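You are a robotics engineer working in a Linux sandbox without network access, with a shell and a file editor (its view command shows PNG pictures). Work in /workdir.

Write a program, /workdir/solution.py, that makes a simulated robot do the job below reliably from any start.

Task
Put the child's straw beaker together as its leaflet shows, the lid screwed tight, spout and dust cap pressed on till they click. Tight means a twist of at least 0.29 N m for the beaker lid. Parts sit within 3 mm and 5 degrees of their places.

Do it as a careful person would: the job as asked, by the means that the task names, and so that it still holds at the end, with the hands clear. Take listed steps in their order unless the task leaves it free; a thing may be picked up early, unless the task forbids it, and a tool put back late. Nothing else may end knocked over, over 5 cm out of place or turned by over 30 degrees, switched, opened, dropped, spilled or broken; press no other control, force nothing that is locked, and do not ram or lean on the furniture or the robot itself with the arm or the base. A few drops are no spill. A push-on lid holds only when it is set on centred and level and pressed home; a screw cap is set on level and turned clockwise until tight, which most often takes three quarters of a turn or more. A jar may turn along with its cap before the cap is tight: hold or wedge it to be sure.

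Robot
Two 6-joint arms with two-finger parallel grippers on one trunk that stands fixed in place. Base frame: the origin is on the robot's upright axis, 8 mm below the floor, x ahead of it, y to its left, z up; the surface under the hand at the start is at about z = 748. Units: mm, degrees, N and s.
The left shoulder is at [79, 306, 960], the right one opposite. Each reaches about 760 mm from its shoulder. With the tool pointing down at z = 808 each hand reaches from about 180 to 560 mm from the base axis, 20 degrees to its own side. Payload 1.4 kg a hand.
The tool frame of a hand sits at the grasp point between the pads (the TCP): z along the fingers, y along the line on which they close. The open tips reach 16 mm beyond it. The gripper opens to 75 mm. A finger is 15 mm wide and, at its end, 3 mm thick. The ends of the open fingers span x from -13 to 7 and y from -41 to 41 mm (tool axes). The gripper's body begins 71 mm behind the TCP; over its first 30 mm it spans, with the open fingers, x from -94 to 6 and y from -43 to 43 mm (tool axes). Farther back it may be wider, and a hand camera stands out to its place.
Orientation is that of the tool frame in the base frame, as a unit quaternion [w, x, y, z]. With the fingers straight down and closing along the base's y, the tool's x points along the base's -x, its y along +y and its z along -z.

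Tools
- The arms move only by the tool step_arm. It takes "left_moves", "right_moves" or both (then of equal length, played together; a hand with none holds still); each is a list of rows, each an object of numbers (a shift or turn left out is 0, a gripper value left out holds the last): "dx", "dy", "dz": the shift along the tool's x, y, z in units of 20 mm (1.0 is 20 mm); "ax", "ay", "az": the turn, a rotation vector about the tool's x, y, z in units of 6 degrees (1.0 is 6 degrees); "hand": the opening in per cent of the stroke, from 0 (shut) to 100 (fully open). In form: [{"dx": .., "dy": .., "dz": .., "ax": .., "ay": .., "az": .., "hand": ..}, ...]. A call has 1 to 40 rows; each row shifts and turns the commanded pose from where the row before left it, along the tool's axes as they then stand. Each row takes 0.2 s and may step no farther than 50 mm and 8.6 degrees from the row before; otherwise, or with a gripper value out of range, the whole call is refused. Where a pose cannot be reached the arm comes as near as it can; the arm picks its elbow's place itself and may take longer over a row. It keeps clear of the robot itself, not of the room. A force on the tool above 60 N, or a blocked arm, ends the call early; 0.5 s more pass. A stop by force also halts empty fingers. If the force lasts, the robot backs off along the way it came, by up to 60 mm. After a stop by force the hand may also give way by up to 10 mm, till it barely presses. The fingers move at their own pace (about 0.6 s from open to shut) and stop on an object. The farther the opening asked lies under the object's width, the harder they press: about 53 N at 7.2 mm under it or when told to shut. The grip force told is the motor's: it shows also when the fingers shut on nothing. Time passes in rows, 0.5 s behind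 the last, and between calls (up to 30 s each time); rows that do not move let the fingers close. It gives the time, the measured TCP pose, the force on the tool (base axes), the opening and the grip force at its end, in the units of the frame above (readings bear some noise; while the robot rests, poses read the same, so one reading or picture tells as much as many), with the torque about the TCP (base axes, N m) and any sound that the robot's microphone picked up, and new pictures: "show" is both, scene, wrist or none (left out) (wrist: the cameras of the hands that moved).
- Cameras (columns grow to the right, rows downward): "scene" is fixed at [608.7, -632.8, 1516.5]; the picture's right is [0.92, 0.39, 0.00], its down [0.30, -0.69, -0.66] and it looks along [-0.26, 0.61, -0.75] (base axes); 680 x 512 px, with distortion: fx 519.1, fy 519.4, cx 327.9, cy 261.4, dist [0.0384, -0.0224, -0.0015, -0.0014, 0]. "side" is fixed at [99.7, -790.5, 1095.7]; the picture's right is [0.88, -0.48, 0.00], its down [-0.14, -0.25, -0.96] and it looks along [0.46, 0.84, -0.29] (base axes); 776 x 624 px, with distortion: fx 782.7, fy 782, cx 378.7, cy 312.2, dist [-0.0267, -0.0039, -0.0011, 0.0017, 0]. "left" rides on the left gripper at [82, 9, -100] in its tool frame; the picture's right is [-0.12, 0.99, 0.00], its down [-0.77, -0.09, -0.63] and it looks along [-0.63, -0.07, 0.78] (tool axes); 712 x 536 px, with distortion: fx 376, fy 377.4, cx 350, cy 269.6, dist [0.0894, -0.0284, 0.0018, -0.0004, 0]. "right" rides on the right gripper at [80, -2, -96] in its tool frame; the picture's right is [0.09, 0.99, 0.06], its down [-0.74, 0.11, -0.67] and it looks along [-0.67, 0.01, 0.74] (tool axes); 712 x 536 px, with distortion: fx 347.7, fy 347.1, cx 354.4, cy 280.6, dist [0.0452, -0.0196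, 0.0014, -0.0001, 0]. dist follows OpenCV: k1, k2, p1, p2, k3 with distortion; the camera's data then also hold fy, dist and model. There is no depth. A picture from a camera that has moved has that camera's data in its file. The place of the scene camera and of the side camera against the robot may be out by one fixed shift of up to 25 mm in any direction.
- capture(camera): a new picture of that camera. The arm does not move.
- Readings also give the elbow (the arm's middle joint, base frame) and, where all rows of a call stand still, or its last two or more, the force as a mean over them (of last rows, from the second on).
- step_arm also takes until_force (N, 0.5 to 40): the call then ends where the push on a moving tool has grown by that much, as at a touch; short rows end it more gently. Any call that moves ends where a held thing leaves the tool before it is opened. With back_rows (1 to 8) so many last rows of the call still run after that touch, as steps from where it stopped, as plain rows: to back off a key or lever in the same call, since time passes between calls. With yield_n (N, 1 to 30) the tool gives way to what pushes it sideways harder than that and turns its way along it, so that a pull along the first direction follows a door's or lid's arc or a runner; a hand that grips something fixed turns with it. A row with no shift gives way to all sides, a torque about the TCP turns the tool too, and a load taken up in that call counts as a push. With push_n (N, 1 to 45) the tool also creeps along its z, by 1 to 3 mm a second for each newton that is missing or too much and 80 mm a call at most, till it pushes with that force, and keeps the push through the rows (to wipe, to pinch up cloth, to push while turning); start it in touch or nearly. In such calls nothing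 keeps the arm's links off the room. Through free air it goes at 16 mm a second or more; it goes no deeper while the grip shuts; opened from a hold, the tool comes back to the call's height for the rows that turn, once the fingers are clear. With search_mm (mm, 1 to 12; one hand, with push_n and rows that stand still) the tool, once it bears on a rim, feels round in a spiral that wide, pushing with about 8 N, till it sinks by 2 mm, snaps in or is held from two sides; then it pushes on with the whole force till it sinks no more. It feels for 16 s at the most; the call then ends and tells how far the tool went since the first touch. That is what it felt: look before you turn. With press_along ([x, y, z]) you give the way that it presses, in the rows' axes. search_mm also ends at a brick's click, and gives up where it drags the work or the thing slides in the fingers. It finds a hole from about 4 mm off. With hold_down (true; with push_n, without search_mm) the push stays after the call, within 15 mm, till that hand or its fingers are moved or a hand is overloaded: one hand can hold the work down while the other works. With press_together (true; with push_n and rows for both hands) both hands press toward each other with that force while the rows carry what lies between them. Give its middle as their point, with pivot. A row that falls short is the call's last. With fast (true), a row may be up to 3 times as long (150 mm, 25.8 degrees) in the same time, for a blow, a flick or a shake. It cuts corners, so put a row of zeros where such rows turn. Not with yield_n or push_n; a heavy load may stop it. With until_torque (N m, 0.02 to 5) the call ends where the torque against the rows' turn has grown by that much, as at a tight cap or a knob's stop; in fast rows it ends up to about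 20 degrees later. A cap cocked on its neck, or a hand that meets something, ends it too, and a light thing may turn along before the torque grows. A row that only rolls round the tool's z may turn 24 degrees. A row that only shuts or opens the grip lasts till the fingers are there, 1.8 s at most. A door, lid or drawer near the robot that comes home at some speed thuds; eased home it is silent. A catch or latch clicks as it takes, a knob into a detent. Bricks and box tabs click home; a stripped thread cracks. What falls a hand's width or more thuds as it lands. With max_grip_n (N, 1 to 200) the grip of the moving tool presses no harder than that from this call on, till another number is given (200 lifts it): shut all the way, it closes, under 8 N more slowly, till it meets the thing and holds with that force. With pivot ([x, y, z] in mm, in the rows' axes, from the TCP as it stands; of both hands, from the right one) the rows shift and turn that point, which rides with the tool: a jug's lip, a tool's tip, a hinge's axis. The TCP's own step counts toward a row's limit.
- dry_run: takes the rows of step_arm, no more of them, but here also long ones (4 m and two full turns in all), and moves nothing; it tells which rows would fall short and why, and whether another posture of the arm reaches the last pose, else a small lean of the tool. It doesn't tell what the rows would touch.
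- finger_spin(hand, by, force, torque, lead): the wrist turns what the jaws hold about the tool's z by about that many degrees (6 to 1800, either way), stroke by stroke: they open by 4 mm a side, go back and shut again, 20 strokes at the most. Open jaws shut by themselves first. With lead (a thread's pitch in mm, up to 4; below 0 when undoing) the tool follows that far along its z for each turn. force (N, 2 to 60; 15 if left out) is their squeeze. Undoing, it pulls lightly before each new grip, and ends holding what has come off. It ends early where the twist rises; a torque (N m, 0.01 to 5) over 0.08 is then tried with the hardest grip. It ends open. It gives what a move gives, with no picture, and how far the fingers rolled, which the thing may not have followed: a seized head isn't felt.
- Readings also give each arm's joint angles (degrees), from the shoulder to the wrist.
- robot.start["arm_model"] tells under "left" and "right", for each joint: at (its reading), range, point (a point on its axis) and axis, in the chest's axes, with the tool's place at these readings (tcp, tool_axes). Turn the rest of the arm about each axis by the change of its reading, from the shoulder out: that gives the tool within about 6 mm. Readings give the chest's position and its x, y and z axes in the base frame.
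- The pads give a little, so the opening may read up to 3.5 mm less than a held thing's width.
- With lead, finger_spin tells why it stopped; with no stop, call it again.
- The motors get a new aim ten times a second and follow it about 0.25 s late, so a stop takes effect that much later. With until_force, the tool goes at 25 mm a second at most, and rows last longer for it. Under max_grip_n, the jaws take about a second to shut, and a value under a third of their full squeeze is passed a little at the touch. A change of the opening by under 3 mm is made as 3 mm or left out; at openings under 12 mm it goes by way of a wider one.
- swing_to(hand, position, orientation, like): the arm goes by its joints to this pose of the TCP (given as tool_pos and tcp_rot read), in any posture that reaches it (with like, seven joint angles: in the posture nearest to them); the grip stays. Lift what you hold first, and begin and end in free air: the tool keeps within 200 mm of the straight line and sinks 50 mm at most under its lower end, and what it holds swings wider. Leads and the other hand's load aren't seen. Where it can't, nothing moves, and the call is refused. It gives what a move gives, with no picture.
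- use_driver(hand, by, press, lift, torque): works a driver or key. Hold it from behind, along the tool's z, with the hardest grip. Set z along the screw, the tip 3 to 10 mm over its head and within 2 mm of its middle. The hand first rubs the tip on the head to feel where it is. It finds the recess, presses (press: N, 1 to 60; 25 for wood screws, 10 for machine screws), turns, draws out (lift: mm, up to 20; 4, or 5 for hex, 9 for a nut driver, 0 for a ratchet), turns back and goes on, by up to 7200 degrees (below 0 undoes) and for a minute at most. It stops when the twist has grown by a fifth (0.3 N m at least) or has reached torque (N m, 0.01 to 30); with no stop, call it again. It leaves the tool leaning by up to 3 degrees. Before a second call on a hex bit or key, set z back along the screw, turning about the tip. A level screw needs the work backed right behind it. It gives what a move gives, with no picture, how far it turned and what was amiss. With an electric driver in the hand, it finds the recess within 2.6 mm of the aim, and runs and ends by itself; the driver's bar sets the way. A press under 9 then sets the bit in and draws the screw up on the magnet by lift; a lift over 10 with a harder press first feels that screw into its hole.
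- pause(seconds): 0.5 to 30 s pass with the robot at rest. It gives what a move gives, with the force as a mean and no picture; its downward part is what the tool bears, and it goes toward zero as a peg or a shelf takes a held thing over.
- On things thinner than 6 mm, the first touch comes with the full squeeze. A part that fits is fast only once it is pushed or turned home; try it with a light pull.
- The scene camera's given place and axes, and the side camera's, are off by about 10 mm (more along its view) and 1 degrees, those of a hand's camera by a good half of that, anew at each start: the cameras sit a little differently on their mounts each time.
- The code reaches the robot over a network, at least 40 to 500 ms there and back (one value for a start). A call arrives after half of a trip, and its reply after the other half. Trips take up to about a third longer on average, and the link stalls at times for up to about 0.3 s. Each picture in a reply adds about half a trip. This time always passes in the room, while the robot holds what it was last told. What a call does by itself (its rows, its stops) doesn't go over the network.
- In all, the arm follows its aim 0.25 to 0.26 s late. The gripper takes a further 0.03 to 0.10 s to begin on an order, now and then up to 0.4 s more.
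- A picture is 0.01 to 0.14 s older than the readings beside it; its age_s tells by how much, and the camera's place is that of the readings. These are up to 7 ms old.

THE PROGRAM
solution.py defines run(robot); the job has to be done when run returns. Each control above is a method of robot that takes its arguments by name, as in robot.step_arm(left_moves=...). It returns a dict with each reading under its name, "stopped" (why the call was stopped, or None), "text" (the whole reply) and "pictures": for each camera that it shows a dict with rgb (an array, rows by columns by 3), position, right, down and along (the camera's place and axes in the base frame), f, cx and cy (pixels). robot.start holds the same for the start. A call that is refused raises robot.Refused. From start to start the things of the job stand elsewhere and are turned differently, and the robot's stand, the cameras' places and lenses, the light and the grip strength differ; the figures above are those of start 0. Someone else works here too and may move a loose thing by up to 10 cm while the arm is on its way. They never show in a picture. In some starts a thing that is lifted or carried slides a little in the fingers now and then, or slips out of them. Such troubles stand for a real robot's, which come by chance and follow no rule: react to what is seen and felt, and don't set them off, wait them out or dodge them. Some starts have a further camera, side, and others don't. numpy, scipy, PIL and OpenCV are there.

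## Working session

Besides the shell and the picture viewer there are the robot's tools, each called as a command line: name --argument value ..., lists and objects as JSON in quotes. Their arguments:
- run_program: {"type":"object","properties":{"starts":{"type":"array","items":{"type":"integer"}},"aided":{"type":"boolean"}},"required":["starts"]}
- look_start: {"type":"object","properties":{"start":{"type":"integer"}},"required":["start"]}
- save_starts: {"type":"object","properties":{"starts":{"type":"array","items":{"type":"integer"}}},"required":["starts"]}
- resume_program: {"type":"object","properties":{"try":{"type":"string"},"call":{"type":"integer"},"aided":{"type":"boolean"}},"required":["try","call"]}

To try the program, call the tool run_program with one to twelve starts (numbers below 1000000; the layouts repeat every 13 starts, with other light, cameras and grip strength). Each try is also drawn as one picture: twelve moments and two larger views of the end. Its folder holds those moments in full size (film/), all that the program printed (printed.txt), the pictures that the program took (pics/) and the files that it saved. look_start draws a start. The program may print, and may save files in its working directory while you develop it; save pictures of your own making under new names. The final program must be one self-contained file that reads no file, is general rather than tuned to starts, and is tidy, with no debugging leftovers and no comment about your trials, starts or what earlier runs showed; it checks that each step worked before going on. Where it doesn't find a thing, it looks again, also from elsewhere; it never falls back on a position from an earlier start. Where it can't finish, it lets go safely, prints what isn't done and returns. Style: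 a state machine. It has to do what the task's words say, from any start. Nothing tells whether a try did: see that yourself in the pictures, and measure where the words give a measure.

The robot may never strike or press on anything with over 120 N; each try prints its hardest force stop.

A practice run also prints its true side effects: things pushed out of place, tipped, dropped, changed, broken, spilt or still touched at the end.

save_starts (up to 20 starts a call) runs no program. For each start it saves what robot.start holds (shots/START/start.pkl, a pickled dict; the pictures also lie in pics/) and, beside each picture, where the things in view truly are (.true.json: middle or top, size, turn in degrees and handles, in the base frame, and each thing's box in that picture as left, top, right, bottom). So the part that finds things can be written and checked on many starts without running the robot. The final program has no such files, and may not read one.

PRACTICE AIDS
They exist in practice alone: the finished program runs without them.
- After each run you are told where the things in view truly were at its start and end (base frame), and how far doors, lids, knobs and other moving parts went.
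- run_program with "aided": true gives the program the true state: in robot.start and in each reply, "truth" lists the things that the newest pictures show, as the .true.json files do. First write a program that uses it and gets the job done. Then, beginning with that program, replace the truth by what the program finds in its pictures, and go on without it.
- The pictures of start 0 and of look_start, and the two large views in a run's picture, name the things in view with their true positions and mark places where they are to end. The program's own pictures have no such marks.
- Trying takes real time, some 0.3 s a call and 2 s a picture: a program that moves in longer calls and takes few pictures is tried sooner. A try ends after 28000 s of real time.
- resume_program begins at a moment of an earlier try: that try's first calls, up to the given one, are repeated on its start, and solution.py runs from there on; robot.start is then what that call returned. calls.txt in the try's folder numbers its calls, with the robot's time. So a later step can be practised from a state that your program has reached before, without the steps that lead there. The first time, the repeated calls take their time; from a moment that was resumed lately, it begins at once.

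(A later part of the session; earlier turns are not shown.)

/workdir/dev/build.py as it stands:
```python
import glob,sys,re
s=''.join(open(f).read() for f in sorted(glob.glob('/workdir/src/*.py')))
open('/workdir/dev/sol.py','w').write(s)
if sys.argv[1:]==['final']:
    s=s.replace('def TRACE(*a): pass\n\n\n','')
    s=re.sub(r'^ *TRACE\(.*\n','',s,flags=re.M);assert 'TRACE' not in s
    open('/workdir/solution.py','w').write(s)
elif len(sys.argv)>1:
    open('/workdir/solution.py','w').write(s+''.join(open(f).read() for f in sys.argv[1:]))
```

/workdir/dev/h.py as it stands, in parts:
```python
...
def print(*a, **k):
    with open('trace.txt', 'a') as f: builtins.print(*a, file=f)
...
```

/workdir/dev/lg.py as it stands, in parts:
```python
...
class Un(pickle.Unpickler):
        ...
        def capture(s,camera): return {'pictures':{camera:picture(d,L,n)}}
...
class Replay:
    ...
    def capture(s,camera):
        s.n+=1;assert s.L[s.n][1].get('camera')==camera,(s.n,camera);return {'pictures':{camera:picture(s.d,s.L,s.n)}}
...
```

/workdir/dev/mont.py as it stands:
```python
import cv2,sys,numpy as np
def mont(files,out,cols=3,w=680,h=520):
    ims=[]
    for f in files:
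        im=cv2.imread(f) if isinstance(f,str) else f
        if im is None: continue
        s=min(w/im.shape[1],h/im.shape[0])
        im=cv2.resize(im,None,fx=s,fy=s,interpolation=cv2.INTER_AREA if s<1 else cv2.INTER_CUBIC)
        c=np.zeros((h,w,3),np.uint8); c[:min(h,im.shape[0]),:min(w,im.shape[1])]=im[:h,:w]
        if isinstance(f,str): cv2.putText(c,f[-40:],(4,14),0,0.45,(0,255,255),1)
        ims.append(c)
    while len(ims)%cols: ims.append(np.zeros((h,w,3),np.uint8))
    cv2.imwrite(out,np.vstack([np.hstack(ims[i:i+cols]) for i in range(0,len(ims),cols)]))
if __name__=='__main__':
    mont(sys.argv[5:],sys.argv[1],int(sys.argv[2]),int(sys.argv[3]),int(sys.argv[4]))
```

run_program --starts '[1041,1042,1043,1045,1046,1047,1051]' --aided true

```text
start 1041: the program ran to its end; ended at 1894 s after 768 calls; force stops 0; side effects: none; picture: runs/069_start1041/film.png
truly, at the start (base frame, mm): straw beaker body middle [533.0, 94.0, 784.0], turned 95.0 degrees; handle ring middle [554.0, 317.0, 758.0], turned 162.0 degrees; fruit strainer middle [449.0, 391.0, 768.0], turned 0.0 degrees; sealing ring middle [390.0, 238.0, 755.0], turned 120.0 degrees; straw middle [575.0, -229.0, 801.0], turned 88.0 degrees; beaker lid middle [478.0, -265.0, 757.0], turned 87.0 degrees; spout middle [430.0, -410.0, 745.0], turned 108.0 degrees; dust cap middle [390.0, -270.0, 767.0], turned 41.0 degrees; drying board middle [451.0, 303.0, 768.0], turned -88.0 degrees; straw board middle [482.0, -197.0, 758.0], turned -80.0 degrees
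truly, at the end (base frame, mm): straw beaker body middle [358.0, 1.0, 784.0], turned 7.0 degrees; handle ring middle [358.0, 0.0, 790.0], turned -23.0 degrees; beaker lid middle [358.0, 1.0, 837.0], turned 118.0 degrees; spout middle [358.0, 1.0, 868.0], turned -143.0 degrees; dust cap middle [358.0, 1.0, 871.0], turned 82.0 degrees; drying board middle [451.0, 303.0, 768.0], turned -88.0 degrees; straw board middle [482.0, -197.0, 758.0], turned -80.0 degrees
DROP 93 handle ring [  8.   0. 129.]
SETBACK 94 SET_ON (0): the held thing left the tool
DROP 273 sealing ring [-2. -0. -6.]
SETBACK 274 SET_ON (2): the held thing left the tool
DROP 576 spout [-3. -0. -7.]
SETBACK 577 SET_ON (5): the held thing left the tool
END 768 cpu=283 []

start 1042: the program ran to its end; ended at 1897 s after 830 calls; force stops 0; side effects: none; picture: runs/069_start1042/film.png
truly, at the start (base frame, mm): straw beaker body middle [494.0, -74.0, 786.0], turned 86.0 degrees; handle ring middle [590.0, 242.0, 770.0], turned -52.0 degrees; fruit strainer middle [434.0, 163.0, 771.0], turned 42.0 degrees; sealing ring middle [490.0, 72.0, 759.0], turned -101.0 degrees; straw middle [550.0, -395.0, 802.0], turned 61.0 degrees; beaker lid middle [361.0, -434.0, 758.0], turned -118.0 degrees; spout middle [579.0, -295.0, 758.0], turned -87.0 degrees; dust cap middle [375.0, -326.0, 770.0], turned -55.0 degrees; straw board middle [500.0, -352.0, 762.0], turned -77.0 degrees; drying board middle [545.0, 133.0, 772.0], turned -87.0 degrees
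truly, at the end (base frame, mm): straw beaker body middle [405.0, -58.0, 786.0], turned -148.0 degrees; handle ring middle [405.0, -59.0, 792.0], turned 21.0 degrees; beaker lid middle [405.0, -58.0, 836.0], turned -69.0 degrees; spout middle [405.0, -58.0, 864.0], turned -74.0 degrees; dust cap middle [405.0, -58.0, 867.0], turned 59.0 degrees; straw board middle [500.0, -352.0, 762.0], turned -77.0 degrees
DROP 129 fruit strainer [-1.  2. 24.]
SETBACK 130 SET_ON (1): the held thing left the tool
DROP 253 lid [2. 1. 6.]
SETBACK 254 SET_ON (3): the held thing left the tool
SETBACK 382 TIGHTEN (4): the right arm stopped: stopped in row 5 (right hand): the held thing left the tool; the commanded pose is now the measured one
DROP 647 dust cap [-2. -5. 56.]
SETBACK 648 SET_ON (6): the held thing left the tool
SETBACK 714 CHECK (6): the dust cap doesn't sit in its place
END 830 cpu=352 []

start 1043: the program ran to its end; ended at 1558 s after 643 calls; force stops 0; side effects: none; picture: runs/069_start1043/film.png
truly, at the start (base frame, mm): straw beaker body middle [489.0, -75.0, 781.0], turned -26.0 degrees; handle ring middle [586.0, 256.0, 769.0], turned -165.0 degrees; fruit strainer middle [500.0, 374.0, 755.0], turned 146.0 degrees; sealing ring middle [433.0, 144.0, 755.0], turned -70.0 degrees; straw middle [534.0, -358.0, 797.0], turned -160.0 degrees; beaker lid middle [346.0, -265.0, 757.0], turned 71.0 degrees; spout middle [600.0, -254.0, 746.0], turned -141.0 degrees; dust cap middle [578.0, -302.0, 766.0], turned -96.0 degrees; straw board middle [481.0, -335.0, 758.0], turned -77.0 degrees; drying board middle [503.0, 185.0, 767.0], turned -104.0 degrees
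truly, at the end (base frame, mm): straw beaker body middle [385.0, -37.0, 781.0], turned -102.0 degrees; handle ring middle [384.0, -38.0, 787.0], turned 53.0 degrees; straw middle [385.0, -38.0, 801.0], turned -94.0 degrees; beaker lid middle [385.0, -37.0, 830.0], turned 120.0 degrees; spout middle [385.0, -37.0, 858.0], turned -100.0 degrees; dust cap middle [385.0, -37.0, 861.0], turned -64.0 degrees; straw board middle [481.0, -335.0, 758.0], turned -77.0 degrees; drying board middle [503.0, 185.0, 767.0], turned -104.0 degrees
DROP 108 handle ring [-1.  3. -7.]
SETBACK 109 SET_ON (0): the held thing left the tool
DROP 235 sealing ring [-0. -0.  7.]
SETBACK 236 SET_ON (2): the held thing left the tool
DROP 473 straw [-0.  1.  9.]
SETBACK 474 SET_ON (4): the held thing left the tool
END 643 cpu=226 []

start 1045: the program ran to its end; ended at 1982 s after 800 calls; force stops 0; side effects: straw cup straw on the floor; picture: runs/069_start1045/film.png
truly, at the start (base frame, mm): straw beaker body middle [507.0, 28.0, 793.0], turned 53.0 degrees; handle ring middle [611.0, 294.0, 767.0], turned -7.0 degrees; fruit strainer middle [398.0, 316.0, 776.0], turned -15.0 degrees; sealing ring middle [475.0, 143.0, 763.0], turned -30.0 degrees; straw middle [627.0, -317.0, 810.0], turned 20.0 degrees; beaker lid middle [443.0, -158.0, 766.0], turned 115.0 degrees; spout middle [585.0, -391.0, 762.0], turned 15.0 degrees; dust cap middle [458.0, -364.0, 775.0], turned 61.0 degrees; straw board middle [549.0, -277.0, 766.0], turned -85.0 degrees; drying board middle [528.0, 215.0, 777.0], turned -81.0 degrees
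truly, at the end (base frame, mm): straw beaker body middle [435.0, -106.0, 793.0], turned 134.0 degrees; handle ring middle [435.0, -107.0, 799.0], turned -98.0 degrees; beaker lid middle [435.0, -106.0, 846.0], turned -55.0 degrees; spout middle [585.0, -391.0, 762.0], turned 15.0 degrees; dust cap middle [458.0, -364.0, 775.0], turned 61.0 degrees; straw board middle [549.0, -277.0, 766.0], turned -85.0 degrees; drying board middle [528.0, 215.0, 777.0], turned -81.0 degrees
truly, parts that move: white cake box right side turns from 90 (shut) to 0 (open) degrees: 0 at the start, 0 to 0 on the way, 0 at the end
DROP 234 sealing ring [ 1. -1. -1.]
SETBACK 235 SET_ON (2): the held thing left the tool
DROP 455 straw [ 1.  1. 77.]
SETBACK 456 SET_ON (4): the held thing left the tool
SETBACK 518 CHOOSE (4): the straw isn't found
SETBACK 574 CHOOSE (4): the straw isn't found
SETBACK 630 CHOOSE (4): the straw isn't found
SETBACK 686 CHOOSE (4): the straw isn't found
SETBACK 742 CHOOSE (4): the straw isn't found
SETBACK 798 CHOOSE (4): the straw isn't found
END 800 cpu=524 ["the straw isn't fitted"]

start 1046: the program ran to its end; ended at 1788 s after 773 calls; force stops 0; side effects: none; picture: runs/069_start1046/film.png
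truly, at the start (base frame, mm): straw beaker body middle [497.0, -83.0, 784.0], turned -50.0 degrees; handle ring middle [391.0, 235.0, 768.0], turned -15.0 degrees; fruit strainer middle [423.0, 300.0, 769.0], turned 25.0 degrees; sealing ring middle [412.0, 143.0, 756.0], turned 128.0 degrees; straw middle [491.0, -385.0, 801.0], turned 165.0 degrees; beaker lid middle [466.0, -285.0, 759.0], turned -108.0 degrees; spout middle [531.0, -350.0, 755.0], turned 165.0 degrees; dust cap middle [352.0, -369.0, 768.0], turned 134.0 degrees; straw board middle [450.0, -334.0, 759.0], turned -95.0 degrees; drying board middle [486.0, 184.0, 769.0], turned -106.0 degrees
truly, at the end (base frame, mm): straw beaker body middle [361.0, -10.0, 784.0], turned 92.0 degrees; handle ring middle [362.0, -9.0, 790.0], turned 86.0 degrees; beaker lid middle [361.0, -10.0, 835.0], turned -88.0 degrees; spout middle [361.0, -10.0, 863.0], turned -131.0 degrees; dust cap middle [361.0, -10.0, 867.0], turned -169.0 degrees; straw board middle [450.0, -334.0, 759.0], turned -95.0 degrees; drying board middle [486.0, 184.0, 769.0], turned -106.0 degrees
DROP 99 handle ring [-3.  2. -7.]
SETBACK 100 SET_ON (0): the held thing left the tool
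DROP 314 lid [-0. -1. -5.]
SETBACK 315 SET_ON (3): the held thing left the tool
DROP 581 spout [-1.  0. -4.]
SETBACK 582 SET_ON (5): the held thing left the tool
END 773 cpu=233 []

start 1047: the program ran to its end; ended at 1592 s after 703 calls; force stops 0; side effects: none; picture: runs/069_start1047/film.png
truly, at the start (base frame, mm): straw beaker body middle [471.0, 115.0, 791.0], turned -128.0 degrees; handle ring middle [525.0, 366.0, 767.0], turned -177.0 degrees; fruit strainer middle [446.0, 455.0, 776.0], turned 40.0 degrees; sealing ring middle [376.0, 287.0, 764.0], turned -136.0 degrees; straw middle [565.0, -189.0, 807.0], turned 160.0 degrees; beaker lid middle [591.0, -44.0, 767.0], turned -160.0 degrees; spout middle [516.0, -143.0, 763.0], turned -50.0 degrees; dust cap middle [491.0, -251.0, 775.0], turned 176.0 degrees; drying board middle [439.0, 342.0, 777.0], turned -94.0 degrees; straw board middle [489.0, -135.0, 767.0], turned -90.0 degrees
truly, at the end (base frame, mm): straw beaker body middle [360.0, 36.0, 791.0], turned 115.0 degrees; handle ring middle [361.0, 36.0, 797.0], turned -29.0 degrees; beaker lid middle [360.0, 36.0, 841.0], turned -126.0 degrees; spout middle [360.0, 36.0, 869.0], turned -135.0 degrees; dust cap middle [360.0, 36.0, 873.0], turned -157.0 degrees; drying board middle [430.0, 338.0, 777.0], turned -95.0 degrees; straw board middle [489.0, -136.0, 767.0], turned -90.0 degrees
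DROP 124 fruit strainer [ 4. -1. 11.]
SETBACK 125 SET_ON (1): the held thing left the tool
SETBACK 192 CHECK (1): the fruit strainer doesn't sit in its place
DROP 437 straw [320.   8. -63.]
SETBACK 438 PICK (4): the held thing left the tool
DROP 619 dust cap [-0.  1.  8.]
SETBACK 620 SET_ON (6): the held thing left the tool
END 703 cpu=274 []

start 1051: the program ran to its end; ended at 1192 s after 523 calls; force stops 0; side effects: straw cup basket on the floor; picture: runs/069_start1051/film.png
truly, at the start (base frame, mm): straw beaker body middle [468.0, -88.0, 780.0], turned 2.0 degrees; handle ring middle [556.0, 245.0, 764.0], turned 142.0 degrees; fruit strainer middle [394.0, 143.0, 765.0], turned 78.0 degrees; sealing ring middle [439.0, 81.0, 753.0], turned -150.0 degrees; straw middle [515.0, -437.0, 796.0], turned -108.0 degrees; beaker lid middle [388.0, -464.0, 756.0], turned -158.0 degrees; spout middle [563.0, -388.0, 752.0], turned -127.0 degrees; dust cap middle [326.0, -226.0, 756.0], turned -117.0 degrees; straw board middle [482.0, -353.0, 756.0], turned -99.0 degrees; drying board middle [500.0, 136.0, 765.0], turned -93.0 degrees
truly, at the end (base frame, mm): straw beaker body middle [402.0, -63.0, 780.0], turned 3.0 degrees; handle ring middle [402.0, -63.0, 786.0], turned 91.0 degrees; fruit strainer middle [-186.0, -213.0, 14.0], turned -162.0 degrees; sealing ring middle [439.0, 81.0, 753.0], turned -150.0 degrees; straw middle [515.0, -437.0, 796.0], turned -108.0 degrees; beaker lid middle [388.0, -464.0, 756.0], turned -158.0 degrees; spout middle [563.0, -388.0, 752.0], turned -127.0 degrees; dust cap middle [326.0, -226.0, 756.0], turned -117.0 degrees; straw board middle [482.0, -353.0, 756.0], turned -99.0 degrees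; drying board middle [500.0, 136.0, 765.0], turned -93.0 degrees
SETBACK 61 PICK (0): the beaker body isn't seen where it should be
DROP 178 fruit strainer [ 7. -6. 89.]
SETBACK 179 SET_ON (1): the held thing left the tool
SETBACK 241 CHOOSE (1): the fruit strainer isn't found
SETBACK 297 CHOOSE (1): the fruit strainer isn't found
SETBACK 353 CHOOSE (1): the fruit strainer isn't found
SETBACK 409 CHOOSE (1): the fruit strainer isn't found
SETBACK 465 CHOOSE (1): the fruit strainer isn't found
SETBACK 521 CHOOSE (1): the fruit strainer isn't found
END 523 cpu=268 ["the fruit strainer isn't fitted"]
```

```bash
cd /workdir && python3 dev/build.py final && cp solution.py dev/final_070.py && awk 'length>100' solution.py; wc -l solution.py; grep -n "TRACE\|pickle\|CFG\|truth" solution.py; python3 -c "import solution; print('ok')"; diff dev/final_064.py solution.py
```

```text
2487 solution.py
ok
1048a1049,1052
>     def distance(self, points):
>         """How far points lie from the shoulder, seen from above."""
>         return norm((points - self.calibration.root[:3, 3])[..., :2], axis=-1)
> 
1846c1850
<     """A part is seen on the beaker, but not in its place."""
---
>     """A part has come to the beaker, but not into its place."""
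1964c1968
<         while load and world.quality(load[-1], nearest) < GLIMPSE:
---
>         while not self.is_next_on(nearest) and load and world.quality(load[-1], nearest) < GLIMPSE:
1965a1970,1972
> 
>     def is_next_on(self, views):
>         """Whether the next part is on the beaker. If it is missing, it is looked for there."""
1967c1974
<             if part.pose is None and world.find_on_beaker(part, nearest) < FAINT:
---
>             if part.pose is None and self.world.find_on_beaker(part, views) < FAINT:
1968a1976
>         return any(map(self.world.is_on_beaker, self.loose[:1]))
2025,2026c2033
<         near, far = np.sort([norm((spots - arm.calibration.root[:3, 3])[:, :2], axis=1)
<                              for arm in self.arms], 0)
---
>         near, far = np.sort([arm.distance(spots) for arm in self.arms], 0)
2064,2065c2071,2076
<         spot = next(self.handy_spots(part, part.radius + 10)) - Z * world.table.height
<         for lean in part.model.rests[1:] if part.model is STRAW else part.model.rests:
---
>         nearer = min(self.arms, key=lambda arm: arm.distance(part.middle))
>         spots = sorted(self.handy_spots(part, part.radius + 10),
>                        key=lambda spot: max(nearer.distance(spot), 570))
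>         spots = np.array(spots if self.is_held(part) else spots[:1]) - Z * world.table.height
>         rests = part.model.rests[1:] if part.model is STRAW else part.model.rests
>         for spot, lean in itertools.product(spots, rests):
2075c2086
<         for lean, height in itertools.product(range(0, 181, 20), (0, 20)):
---
>         for lean, height, spot in itertools.product(range(0, 181, 20), (0, 8, 20), spots):
2149c2160
<             raise Setback(f"the {part.model.name} doesn't go on")
---
>             raise Askew(f"the {part.model.name} doesn't go on as it is held")
2195c2206,2210
<         """Dips the held part; gives whether it has gone through its gate."""
---
>         """Dips the held part; gives whether it is through its gate.
> 
>         If it is held so low that the fingertips stop it, it need only be right over the gate.
>         """
>         arm = self.plan.arm
2197c2212
<             self.plan.arm.dip(self.foot[2] + 5)
---
>             arm.dip(self.foot[2] + 5)
2201c2216,2217
<             if self.foot[2] < -1.6:
---
>             gap = Planner.hand_gap(arm.tool, arm.opening, self.body.points)
>             if self.foot[2] < -1.6 or (gap < 1 and norm(self.foot[:2]) < 1.2):
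2235a2252,2255
>         if self.holder:
>             self.draw_back(self.holder)
>             self.plan = self.plan_staging(self.holder.held)
>             return State.PUT_DOWN if self.plan else State.RECOVER
```

run_program --starts '[73,74,75,76,77,78,79,80,81,82,83,84]'

```text
start 73: the program ran to its end; ended at 1913 s after 805 calls; force stops 0; side effects: none; picture: runs/070_start73/film.png
truly, at the start (base frame, mm): straw beaker body middle [533.0, 87.0, 794.0], turned -176.0 degrees; handle ring middle [530.0, 361.0, 779.0], turned -63.0 degrees; fruit strainer middle [573.0, -272.0, 780.0], turned 45.0 degrees; sealing ring middle [362.0, 240.0, 768.0], turned 39.0 degrees; straw middle [614.0, -236.0, 810.0], turned -80.0 degrees; beaker lid middle [595.0, -60.0, 771.0], turned 102.0 degrees; spout middle [393.0, -283.0, 760.0], turned -177.0 degrees; dust cap middle [325.0, 396.0, 779.0], turned -174.0 degrees; drying board middle [418.0, 295.0, 780.0], turned -91.0 degrees; straw board middle [542.0, -182.0, 771.0], turned -68.0 degrees
truly, at the end (base frame, mm): straw beaker body middle [378.0, 32.0, 794.0], turned 91.0 degrees; handle ring middle [379.0, 32.0, 800.0], turned -161.0 degrees; straw middle [379.0, 32.0, 813.0], turned -49.0 degrees; beaker lid middle [378.0, 32.0, 842.0], turned 121.0 degrees; spout middle [378.0, 32.0, 869.0], turned -111.0 degrees; dust cap middle [378.0, 32.0, 872.0], turned 15.0 degrees; drying board middle [418.0, 295.0, 780.0], turned -91.0 degrees; straw board middle [542.0, -182.0, 771.0], turned -68.0 degrees
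PICK: the lid isn't seen where it should be
TIGHTEN: the left arm stopped: stopped in row 9 (left hand): the held thing left the tool; the commanded pose is now the measured one
TIGHTEN: the left arm stopped: stopped in row 5 (left hand): the held thing left the tool; the commanded pose is now the measured one
The beaker is put together.

start 74: the program ran to its end; ended at 1465 s after 651 calls; force stops 0; side effects: none; picture: runs/070_start74/film.png
truly, at the start (base frame, mm): straw beaker body middle [430.0, 206.0, 788.0], turned -175.0 degrees; handle ring middle [474.0, 503.0, 770.0], turned 8.0 degrees; fruit strainer middle [501.0, -161.0, 771.0], turned 136.0 degrees; sealing ring middle [299.0, 380.0, 758.0], turned -100.0 degrees; straw middle [518.0, -103.0, 805.0], turned -140.0 degrees; beaker lid middle [576.0, -7.0, 761.0], turned -134.0 degrees; spout middle [444.0, -234.0, 748.0], turned 161.0 degrees; dust cap middle [294.0, 552.0, 770.0], turned -104.0 degrees; drying board middle [353.0, 451.0, 772.0], turned -82.0 degrees; straw board middle [444.0, -39.0, 761.0], turned -76.0 degrees
truly, at the end (base frame, mm): straw beaker body middle [317.0, 106.0, 788.0], turned -31.0 degrees; handle ring middle [317.0, 107.0, 794.0], turned 154.0 degrees; fruit strainer middle [317.0, 106.0, 814.0], turned -9.0 degrees; sealing ring middle [317.0, 106.0, 840.0], turned 96.0 degrees; straw middle [317.0, 106.0, 809.0], turned -93.0 degrees; beaker lid middle [317.0, 106.0, 841.0], turned -94.0 degrees; spout middle [317.0, 106.0, 872.0], turned -124.0 degrees; dust cap middle [317.0, 106.0, 875.0], turned -99.0 degrees; drying board middle [353.0, 451.0, 772.0], turned -82.0 degrees
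PICK: the handle ring isn't seen where it should be
PICK: the left fingers stopped at 16.5 mm, not 9
The beaker is put together.

start 75: the program ran to its end; ended at 1071 s after 462 calls; force stops 0; side effects: none; picture: runs/070_start75/film.png
truly, at the start (base frame, mm): straw beaker body middle [486.0, 47.0, 778.0], turned -67.0 degrees; handle ring middle [551.0, 395.0, 762.0], turned -167.0 degrees; fruit strainer middle [357.0, 414.0, 764.0], turned 174.0 degrees; sealing ring middle [405.0, 254.0, 752.0], turned 115.0 degrees; straw middle [576.0, -197.0, 794.0], turned 40.0 degrees; beaker lid middle [509.0, -119.0, 754.0], turned 91.0 degrees; spout middle [419.0, -99.0, 751.0], turned -30.0 degrees; dust cap middle [576.0, -254.0, 763.0], turned -115.0 degrees; drying board middle [459.0, 312.0, 764.0], turned -88.0 degrees; straw board middle [490.0, -171.0, 755.0], turned -75.0 degrees
truly, at the end (base frame, mm): straw beaker body middle [379.0, 29.0, 778.0], turned 75.0 degrees; handle ring middle [379.0, 30.0, 784.0], turned -74.0 degrees; fruit strainer middle [379.0, 29.0, 802.0], turned -46.0 degrees; sealing ring middle [379.0, 29.0, 825.0], turned -172.0 degrees; straw middle [378.0, 29.0, 797.0], turned 99.0 degrees; beaker lid middle [379.0, 29.0, 826.0], turned 131.0 degrees; spout middle [379.0, 29.0, 853.0], turned -95.0 degrees; dust cap middle [379.0, 29.0, 856.0], turned -61.0 degrees; drying board middle [459.0, 312.0, 764.0], turned -88.0 degrees; straw board middle [490.0, -171.0, 755.0], turned -75.0 degrees
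The beaker is put together.

start 76: the program ran to its end; ended at 1337 s after 580 calls; force stops 0; side effects: none; picture: runs/070_start76/film.png
truly, at the start (base frame, mm): straw beaker body middle [468.0, -88.0, 780.0], turned 2.0 degrees; handle ring middle [553.0, 247.0, 764.0], turned 142.0 degrees; fruit strainer middle [394.0, 143.0, 765.0], turned 78.0 degrees; sealing ring middle [439.0, 81.0, 753.0], turned -150.0 degrees; straw middle [515.0, -437.0, 796.0], turned -108.0 degrees; beaker lid middle [388.0, -464.0, 756.0], turned -158.0 degrees; spout middle [563.0, -388.0, 752.0], turned -127.0 degrees; dust cap middle [326.0, -226.0, 756.0], turned -117.0 degrees; drying board middle [500.0, 136.0, 765.0], turned -93.0 degrees; straw board middle [482.0, -353.0, 756.0], turned -99.0 degrees
truly, at the end (base frame, mm): straw beaker body middle [398.0, -42.0, 780.0], turned 149.0 degrees; handle ring middle [397.0, -42.0, 786.0], turned -120.0 degrees; beaker lid middle [398.0, -42.0, 829.0], turned -99.0 degrees; spout middle [398.0, -42.0, 857.0], turned -151.0 degrees; dust cap middle [398.0, -42.0, 860.0], turned 117.0 degrees; straw board middle [482.0, -353.0, 756.0], turned -99.0 degrees; drying board middle [500.0, 136.0, 765.0], turned -93.0 degrees
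PICK: the right arm stopped: stopped in row 12 (right hand): the held thing left the tool; the commanded pose is now the measured one
The beaker is put together.

start 77: the program ran to its end; ended at 1088 s after 455 calls; force stops 0; side effects: none; picture: runs/070_start77/film.png
truly, at the start (base frame, mm): straw beaker body middle [498.0, -88.0, 782.0], turned 66.0 degrees; handle ring middle [653.0, 177.0, 766.0], turned -5.0 degrees; fruit strainer middle [509.0, 273.0, 767.0], turned -104.0 degrees; sealing ring middle [462.0, 117.0, 755.0], turned -13.0 degrees; straw middle [525.0, -378.0, 797.0], turned -25.0 degrees; beaker lid middle [375.0, -370.0, 757.0], turned -168.0 degrees; spout middle [422.0, -321.0, 754.0], turned -21.0 degrees; dust cap middle [458.0, -485.0, 758.0], turned 0.0 degrees; straw board middle [493.0, -318.0, 758.0], turned -111.0 degrees; drying board middle [529.0, 162.0, 767.0], turned -101.0 degrees
truly, at the end (base frame, mm): straw beaker body middle [407.0, -62.0, 782.0], turned -141.0 degrees; handle ring middle [407.0, -62.0, 787.0], turned 129.0 degrees; fruit strainer middle [407.0, -63.0, 806.0], turned 3.0 degrees; sealing ring middle [407.0, -62.0, 829.0], turned 138.0 degrees; straw middle [407.0, -62.0, 801.0], turned -1.0 degrees; beaker lid middle [407.0, -62.0, 830.0], turned -130.0 degrees; spout middle [407.0, -62.0, 858.0], turned -168.0 degrees; dust cap middle [407.0, -62.0, 861.0], turned 52.0 degrees; straw board middle [493.0, -318.0, 758.0], turned -111.0 degrees; drying board middle [529.0, 162.0, 767.0], turned -101.0 degrees
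The beaker is put together.

start 78: the program ran to its end; ended at 1275 s after 534 calls; force stops 0; side effects: none; picture: runs/070_start78/film.png
truly, at the start (base frame, mm): straw beaker body middle [475.0, -127.0, 796.0], turned 126.0 degrees; handle ring middle [656.0, 190.0, 780.0], turned -46.0 degrees; fruit strainer middle [485.0, 274.0, 781.0], turned -95.0 degrees; sealing ring middle [471.0, 101.0, 769.0], turned 69.0 degrees; straw middle [499.0, -405.0, 812.0], turned -123.0 degrees; beaker lid middle [545.0, -368.0, 772.0], turned 174.0 degrees; spout middle [363.0, -318.0, 768.0], turned -29.0 degrees; dust cap middle [276.0, -328.0, 772.0], turned 77.0 degrees; straw board middle [436.0, -343.0, 772.0], turned -100.0 degrees; drying board middle [534.0, 155.0, 782.0], turned -95.0 degrees
truly, at the end (base frame, mm): straw beaker body middle [396.0, -44.0, 796.0], turned -83.0 degrees; handle ring middle [397.0, -44.0, 802.0], turned 62.0 degrees; fruit strainer middle [395.0, -44.0, 821.0], turned -5.0 degrees; sealing ring middle [395.0, -44.0, 845.0], turned 172.0 degrees; straw middle [396.0, -44.0, 816.0], turned -68.0 degrees; beaker lid middle [396.0, -44.0, 846.0], turned -134.0 degrees; spout middle [396.0, -44.0, 874.0], turned -97.0 degrees; dust cap middle [396.0, -44.0, 877.0], turned -14.0 degrees; straw board middle [436.0, -343.0, 772.0], turned -100.0 degrees; drying board middle [534.0, 155.0, 782.0], turned -94.0 degrees
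The beaker is put together.

start 79: the simulator could not run this start; take another

start 80: the program ran to its end; ended at 1241 s after 479 calls; force stops 0; side effects: none; picture: runs/070_start80/film.png
truly, at the start (base frame, mm): straw beaker body middle [494.0, -74.0, 786.0], turned 86.0 degrees; handle ring middle [590.0, 242.0, 770.0], turned -52.0 degrees; fruit strainer middle [434.0, 163.0, 771.0], turned 42.0 degrees; sealing ring middle [490.0, 72.0, 759.0], turned -101.0 degrees; straw middle [550.0, -395.0, 802.0], turned 61.0 degrees; beaker lid middle [360.0, -434.0, 758.0], turned -118.0 degrees; spout middle [579.0, -295.0, 758.0], turned -108.0 degrees; dust cap middle [375.0, -326.0, 770.0], turned -55.0 degrees; straw board middle [500.0, -352.0, 762.0], turned -77.0 degrees; drying board middle [545.0, 133.0, 772.0], turned -87.0 degrees
truly, at the end (base frame, mm): straw beaker body middle [410.0, -58.0, 786.0], turned -146.0 degrees; handle ring middle [410.0, -57.0, 792.0], turned 35.0 degrees; fruit strainer middle [410.0, -58.0, 811.0], turned 111.0 degrees; sealing ring middle [410.0, -58.0, 835.0], turned -41.0 degrees; straw middle [410.0, -58.0, 806.0], turned 90.0 degrees; beaker lid middle [410.0, -58.0, 836.0], turned -53.0 degrees; spout middle [410.0, -58.0, 864.0], turned -84.0 degrees; dust cap middle [410.0, -58.0, 867.0], turned -22.0 degrees; straw board middle [500.0, -352.0, 762.0], turned -77.0 degrees
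The beaker is put together.

start 81: the program ran to its end; ended at 1182 s after 485 calls; force stops 0; side effects: none; picture: runs/070_start81/film.png
truly, at the start (base frame, mm): straw beaker body middle [489.0, -75.0, 781.0], turned -26.0 degrees; handle ring middle [586.0, 256.0, 769.0], turned -165.0 degrees; fruit strainer middle [497.0, 367.0, 755.0], turned 146.0 degrees; sealing ring middle [433.0, 144.0, 755.0], turned -70.0 degrees; straw middle [534.0, -357.0, 797.0], turned -160.0 degrees; beaker lid middle [347.0, -265.0, 757.0], turned 71.0 degrees; spout middle [600.0, -253.0, 746.0], turned -141.0 degrees; dust cap middle [578.0, -302.0, 766.0], turned -96.0 degrees; straw board middle [481.0, -334.0, 758.0], turned -77.0 degrees; drying board middle [503.0, 185.0, 767.0], turned -104.0 degrees
truly, at the end (base frame, mm): straw beaker body middle [377.0, -39.0, 781.0], turned -110.0 degrees; handle ring middle [376.0, -40.0, 787.0], turned 45.0 degrees; fruit strainer middle [377.0, -40.0, 806.0], turned -131.0 degrees; sealing ring middle [377.0, -40.0, 829.0], turned 155.0 degrees; straw middle [376.0, -39.0, 801.0], turned -70.0 degrees; beaker lid middle [377.0, -39.0, 830.0], turned 122.0 degrees; spout middle [377.0, -39.0, 858.0], turned -108.0 degrees; dust cap middle [377.0, -39.0, 861.0], turned -54.0 degrees; straw board middle [482.0, -334.0, 758.0], turned -77.0 degrees; drying board middle [503.0, 185.0, 767.0], turned -104.0 degrees
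The beaker is put together.

start 82: the program ran to its end; ended at 979 s after 433 calls; force stops 0; side effects: none; picture: runs/070_start82/film.png
truly, at the start (base frame, mm): straw beaker body middle [520.0, -122.0, 787.0], turned 117.0 degrees; handle ring middle [718.0, 142.0, 775.0], turned -97.0 degrees; fruit strainer middle [644.0, 196.0, 773.0], turned 91.0 degrees; sealing ring middle [535.0, 86.0, 761.0], turned 52.0 degrees; straw middle [476.0, -437.0, 802.0], turned 78.0 degrees; beaker lid middle [561.0, -372.0, 764.0], turned 90.0 degrees; spout middle [483.0, -360.0, 760.0], turned -167.0 degrees; dust cap middle [358.0, -314.0, 772.0], turned -15.0 degrees; straw board middle [460.0, -371.0, 764.0], turned -114.0 degrees
truly, at the end (base frame, mm): straw beaker body middle [430.0, -115.0, 787.0], turned 117.0 degrees; handle ring middle [776.0, 147.0, 757.0], turned -77.0 degrees; fruit strainer middle [644.0, 196.0, 773.0], turned 91.0 degrees; sealing ring middle [535.0, 86.0, 761.0], turned 52.0 degrees; straw middle [476.0, -437.0, 802.0], turned 78.0 degrees; beaker lid middle [561.0, -372.0, 764.0], turned 90.0 degrees; spout middle [483.0, -360.0, 760.0], turned -167.0 degrees; dust cap middle [358.0, -314.0, 772.0], turned -15.0 degrees; straw board middle [460.0, -371.0, 764.0], turned -114.0 degrees
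PICK: the left fingers stopped at 0.0 mm, not 8
PICK: the next part can't be reached
PICK: the next part can't be reached
PICK: the next part can't be reached
PICK: the next part can't be reached
PICK: the next part can't be reached
PICK: the next part can't be reached
Not done: the handle ring isn't fitted; the fruit strainer isn't fitted; the sealing ring isn't fitted; the lid isn't fitted; the straw isn't fitted; the spout isn't fitted; the dust cap isn't fitted

start 83: the program ran to its end; ended at 1218 s after 517 calls; force stops 0; side effects: none; picture: runs/070_start83/film.png
truly, at the start (base frame, mm): straw beaker body middle [507.0, 28.0, 793.0], turned 53.0 degrees; handle ring middle [611.0, 294.0, 767.0], turned -7.0 degrees; fruit strainer middle [398.0, 316.0, 776.0], turned -15.0 degrees; sealing ring middle [475.0, 143.0, 763.0], turned -30.0 degrees; straw middle [627.0, -317.0, 810.0], turned 20.0 degrees; beaker lid middle [443.0, -158.0, 766.0], turned 115.0 degrees; spout middle [585.0, -391.0, 762.0], turned 15.0 degrees; dust cap middle [458.0, -364.0, 775.0], turned 61.0 degrees; straw board middle [549.0, -277.0, 766.0], turned -85.0 degrees; drying board middle [528.0, 215.0, 777.0], turned -81.0 degrees
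truly, at the end (base frame, mm): straw beaker body middle [436.0, -109.0, 793.0], turned 142.0 degrees; handle ring middle [437.0, -110.0, 799.0], turned -75.0 degrees; fruit strainer middle [436.0, -109.0, 819.0], turned 18.0 degrees; straw middle [436.0, -109.0, 814.0], turned 66.0 degrees; beaker lid middle [436.0, -109.0, 846.0], turned -50.0 degrees; spout middle [436.0, -109.0, 876.0], turned -39.0 degrees; dust cap middle [436.0, -109.0, 880.0], turned 93.0 degrees; straw board middle [549.0, -277.0, 766.0], turned -85.0 degrees; drying board middle [528.0, 215.0, 777.0], turned -81.0 degrees
The beaker is put together.

start 84: the program ran to its end; ended at 1133 s after 451 calls; force stops 0; side effects: none; picture: runs/070_start84/film.png
truly, at the start (base frame, mm): straw beaker body middle [497.0, -83.0, 784.0], turned -50.0 degrees; handle ring middle [394.0, 234.0, 768.0], turned -15.0 degrees; fruit strainer middle [423.0, 300.0, 769.0], turned 25.0 degrees; sealing ring middle [412.0, 143.0, 756.0], turned 128.0 degrees; straw middle [491.0, -385.0, 801.0], turned 165.0 degrees; beaker lid middle [466.0, -285.0, 759.0], turned -108.0 degrees; spout middle [531.0, -350.0, 755.0], turned 165.0 degrees; dust cap middle [352.0, -369.0, 768.0], turned 134.0 degrees; drying board middle [486.0, 184.0, 769.0], turned -106.0 degrees; straw board middle [450.0, -334.0, 759.0], turned -95.0 degrees
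truly, at the end (base frame, mm): straw beaker body middle [356.0, -1.0, 784.0], turned 131.0 degrees; handle ring middle [356.0, -1.0, 790.0], turned 128.0 degrees; fruit strainer middle [356.0, -1.0, 809.0], turned -135.0 degrees; sealing ring middle [356.0, -1.0, 834.0], turned -136.0 degrees; straw middle [356.0, -1.0, 804.0], turned -127.0 degrees; beaker lid middle [356.0, -1.0, 835.0], turned -56.0 degrees; spout middle [356.0, -1.0, 863.0], turned -145.0 degrees; dust cap middle [356.0, -1.0, 867.0], turned -172.0 degrees; straw board middle [450.0, -334.0, 759.0], turned -95.0 degrees; drying board middle [486.0, 184.0, 769.0], turned -106.0 degrees
The beaker is put together.
```

```bash
cd /workdir; P=runs/070_start82/pics; ls $P | grep png | sort -n | awk -F_ '$1>=55 && $1<=125' | tr '\n' ' '; sed -n 72,100p runs/070_start82/calls.txt | tr '\n' ';'; ls runs/070_start82/film; grep -h "PICK handle" -A12 runs/063_*/trace.txt | grep -v track | cut -c1-130 | grep "PICK\|reach\|grasp\|width"
```

```text
056_right.png 059_right.png 063_right.png 067_right.png 070_scene.png 071_side.png 075_right.png 084_right.png 087_right.png 094_right.png 102_left.png 123_left.png 72 146.4 s step_arm;73 147.3 s step_arm;74 148.1 s step_arm;75 151.1 s step_arm;76 151.1 s capture;77 168.9 s step_arm;78 169.8 s step_arm;79 170.6 s step_arm;80 177.7 s step_arm;81 179.9 s step_arm;82 179.9 s capture;83 181.1 s step_arm;84 184.2 s step_arm;85 188.1 s step_arm;86 192.1 s step_arm;87 195.9 s step_arm;88 198.4 s step_arm;89 200.0 s step_arm;90 201.6 s step_arm;91 202.6 s step_arm;92 203.3 s step_arm;93 204.6 s step_arm;94 207.8 s step_arm;95 215.4 s step_arm;96 217.6 s step_arm;97 218.8 s step_arm;98 221.5 s step_arm;99 222.3 s step_arm;100 222.3 s capture;00_0s.png
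01_37s.png
02_61s.png
03_125s.png
04_192s.png
05_276s.png
06_344s.png
07_470s.png
08_628s.png
09_808s.png
10_863s.png
11_979s.png
== 78 t=167 cpu=62 PICK handle ring left cost 101 pitch 40 open 44 [ -8.  71.  46.  23.   7. -95.]
    86 reach [ 2.3 -1.   5.5]
    87 reach [ 0.2 -1.   1.8]
    87 grasp [ 0.9 -1.3 -1.3  0.4  0.   0.1]
    88 width 9.0 8.06
== 78 t=178 cpu=62 PICK handle ring left cost 102 pitch 40 open 44 [ -8.  71.  46.  23.   7. -95.]
    86 reach [ 1.  -2.5  5. ]
    87 reach [-0.3 -1.2  0.6]
    87 grasp [ 1.2 -0.2 -0.7  0.5  0.2  0. ]
    88 width 8.1 8.05
== 76 t=156 cpu=66 PICK handle ring left cost 101 pitch 40 open 44 [ -8.  72.  45.  23.   6. -95.]
    84 reach [ 0.2 -0.8  1.8]
    84 grasp [ 0.7 -1.3 -1.2  0.1  0.3  0.1]
    85 width 8.8 8.04
== 74 t=147 cpu=73 PICK handle ring left cost 102 pitch 40 open 44 [ -8.  71.  46.  23.   7. -95.]
    82 reach [ 0.5 -1.1  2.6]
    83 reach [ 0.1 -0.4  2.4]
    83 grasp [ 0.3 -1.6 -1.7  0.3  0.1 -0.1]
    84 width 7.0 8.05
== 80 t=176 cpu=63 PICK handle ring left cost 101 pitch 40 open 44 [ -8.  71.  46.  23.   7. -95.]
    88 reach [-0.1 -0.6  3.9]
    89 reach [ 1.3 -0.9  1.3]
    89 grasp [ 0.9 -1.9 -0.2  0.2  0.1  0.2]
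    90 width 8.7 8.05
```

View /workdir/runs/070_start82/film.png

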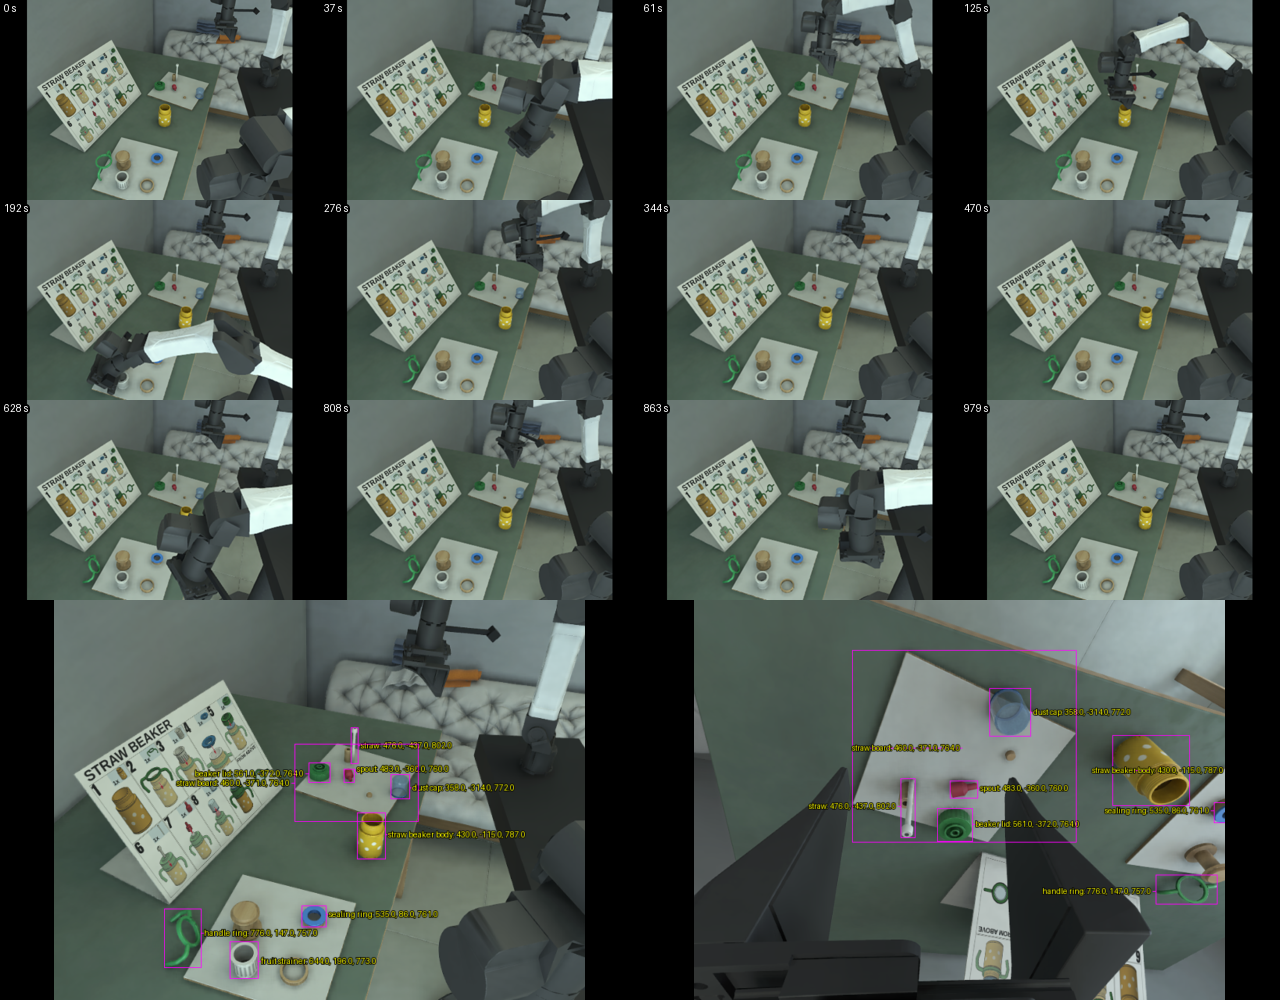

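```bash
cd /workdir && cat > dev/peek.py <<'E'
def run(robot):
    for c in ("left", "scene"):
        r = robot.capture(camera=c)
    print([(t["centre"], t["yaw"], t["tilt"]) for t in r["truth"] if t["name"] == "handle ring"],
          robot.start.get("left_tool_pos"), robot.start.get("left_width"), robot.start.get("left_joint angles"))
E
cp dev/peek.py solution.py
```

```text
(no output)
```

resume_program --try "070_start82" --call 84 --aided true

```text
start 82: the program ran to its end; ended at 184 s after 2 calls; force stops 0; side effects: none; picture: runs/071_start82/film.png
truly, at the start (base frame, mm): straw beaker body middle [520.0, -122.0, 787.0], turned 117.0 degrees; handle ring middle [718.0, 142.0, 775.0], turned -97.0 degrees; fruit strainer middle [644.0, 196.0, 773.0], turned 91.0 degrees; sealing ring middle [535.0, 86.0, 761.0], turned 52.0 degrees; straw middle [476.0, -437.0, 802.0], turned 78.0 degrees; beaker lid middle [561.0, -372.0, 764.0], turned 90.0 degrees; spout middle [483.0, -360.0, 760.0], turned -167.0 degrees; dust cap middle [358.0, -314.0, 772.0], turned -15.0 degrees; straw board middle [460.0, -371.0, 764.0], turned -114.0 degrees
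truly, at the end (base frame, mm): straw beaker body middle [430.0, -115.0, 787.0], turned 117.0 degrees; handle ring middle [718.0, 142.0, 775.0], turned -97.0 degrees; fruit strainer middle [644.0, 196.0, 773.0], turned 91.0 degrees; sealing ring middle [535.0, 86.0, 761.0], turned 52.0 degrees; straw middle [476.0, -437.0, 802.0], turned 78.0 degrees; beaker lid middle [561.0, -372.0, 764.0], turned 90.0 degrees; spout middle [483.0, -360.0, 760.0], turned -167.0 degrees; dust cap middle [358.0, -314.0, 772.0], turned -15.0 degrees; drying board middle [602.0, 128.0, 773.0], turned -103.0 degrees; straw board middle [460.0, -371.0, 764.0], turned -114.0 degrees; beaker leaflet middle [824.0, -163.0, 874.0], turned -114.0 degrees
[([718.0, 142.0, 775.0], -97.0, 0)] [724.8, 179.1, 804.4] 44.0 [8.4, 70.9, 0.0, 46.0, 23.0, 97.1, 94.7]
```

resume_program --try "070_start82" --call 87 --aided true

```text
start 82: the program ran to its end; ended at 196 s after 2 calls; force stops 0; side effects: none; picture: runs/072_start82/film.png
truly, at the start (base frame, mm): straw beaker body middle [520.0, -122.0, 787.0], turned 117.0 degrees; handle ring middle [718.0, 142.0, 775.0], turned -97.0 degrees; fruit strainer middle [644.0, 196.0, 773.0], turned 91.0 degrees; sealing ring middle [535.0, 86.0, 761.0], turned 52.0 degrees; straw middle [476.0, -437.0, 802.0], turned 78.0 degrees; beaker lid middle [561.0, -372.0, 764.0], turned 90.0 degrees; spout middle [483.0, -360.0, 760.0], turned -167.0 degrees; dust cap middle [358.0, -314.0, 772.0], turned -15.0 degrees; straw board middle [460.0, -371.0, 764.0], turned -114.0 degrees
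truly, at the end (base frame, mm): straw beaker body middle [430.0, -115.0, 787.0], turned 117.0 degrees; handle ring middle [718.0, 142.0, 775.0], turned -97.0 degrees; fruit strainer middle [644.0, 196.0, 773.0], turned 91.0 degrees; sealing ring middle [535.0, 86.0, 761.0], turned 52.0 degrees; straw middle [476.0, -437.0, 802.0], turned 78.0 degrees; beaker lid middle [561.0, -372.0, 764.0], turned 90.0 degrees; spout middle [483.0, -360.0, 760.0], turned -167.0 degrees; dust cap middle [358.0, -314.0, 772.0], turned -15.0 degrees; drying board middle [602.0, 128.0, 773.0], turned -103.0 degrees; straw board middle [460.0, -371.0, 764.0], turned -114.0 degrees; beaker leaflet middle [824.0, -163.0, 874.0], turned -114.0 degrees
[([718.0, 142.0, 775.0], -97.0, 0)] [724.0, 182.2, 799.7] 44.0 [8.2, 71.0, 0.0, 46.9, 22.2, 97.3, 94.7]
```

```bash
cd /workdir && cp dev/final_070.py solution.py; python3 dev/mont.py /tmp/m.jpg 3 600 452 runs/070_start82/pics/102_left.png $(ls runs/071_start82/pics/*left.png | tail -1) $(ls runs/072_start82/pics/*left.png | tail -1)
```

```text
(no output)
```

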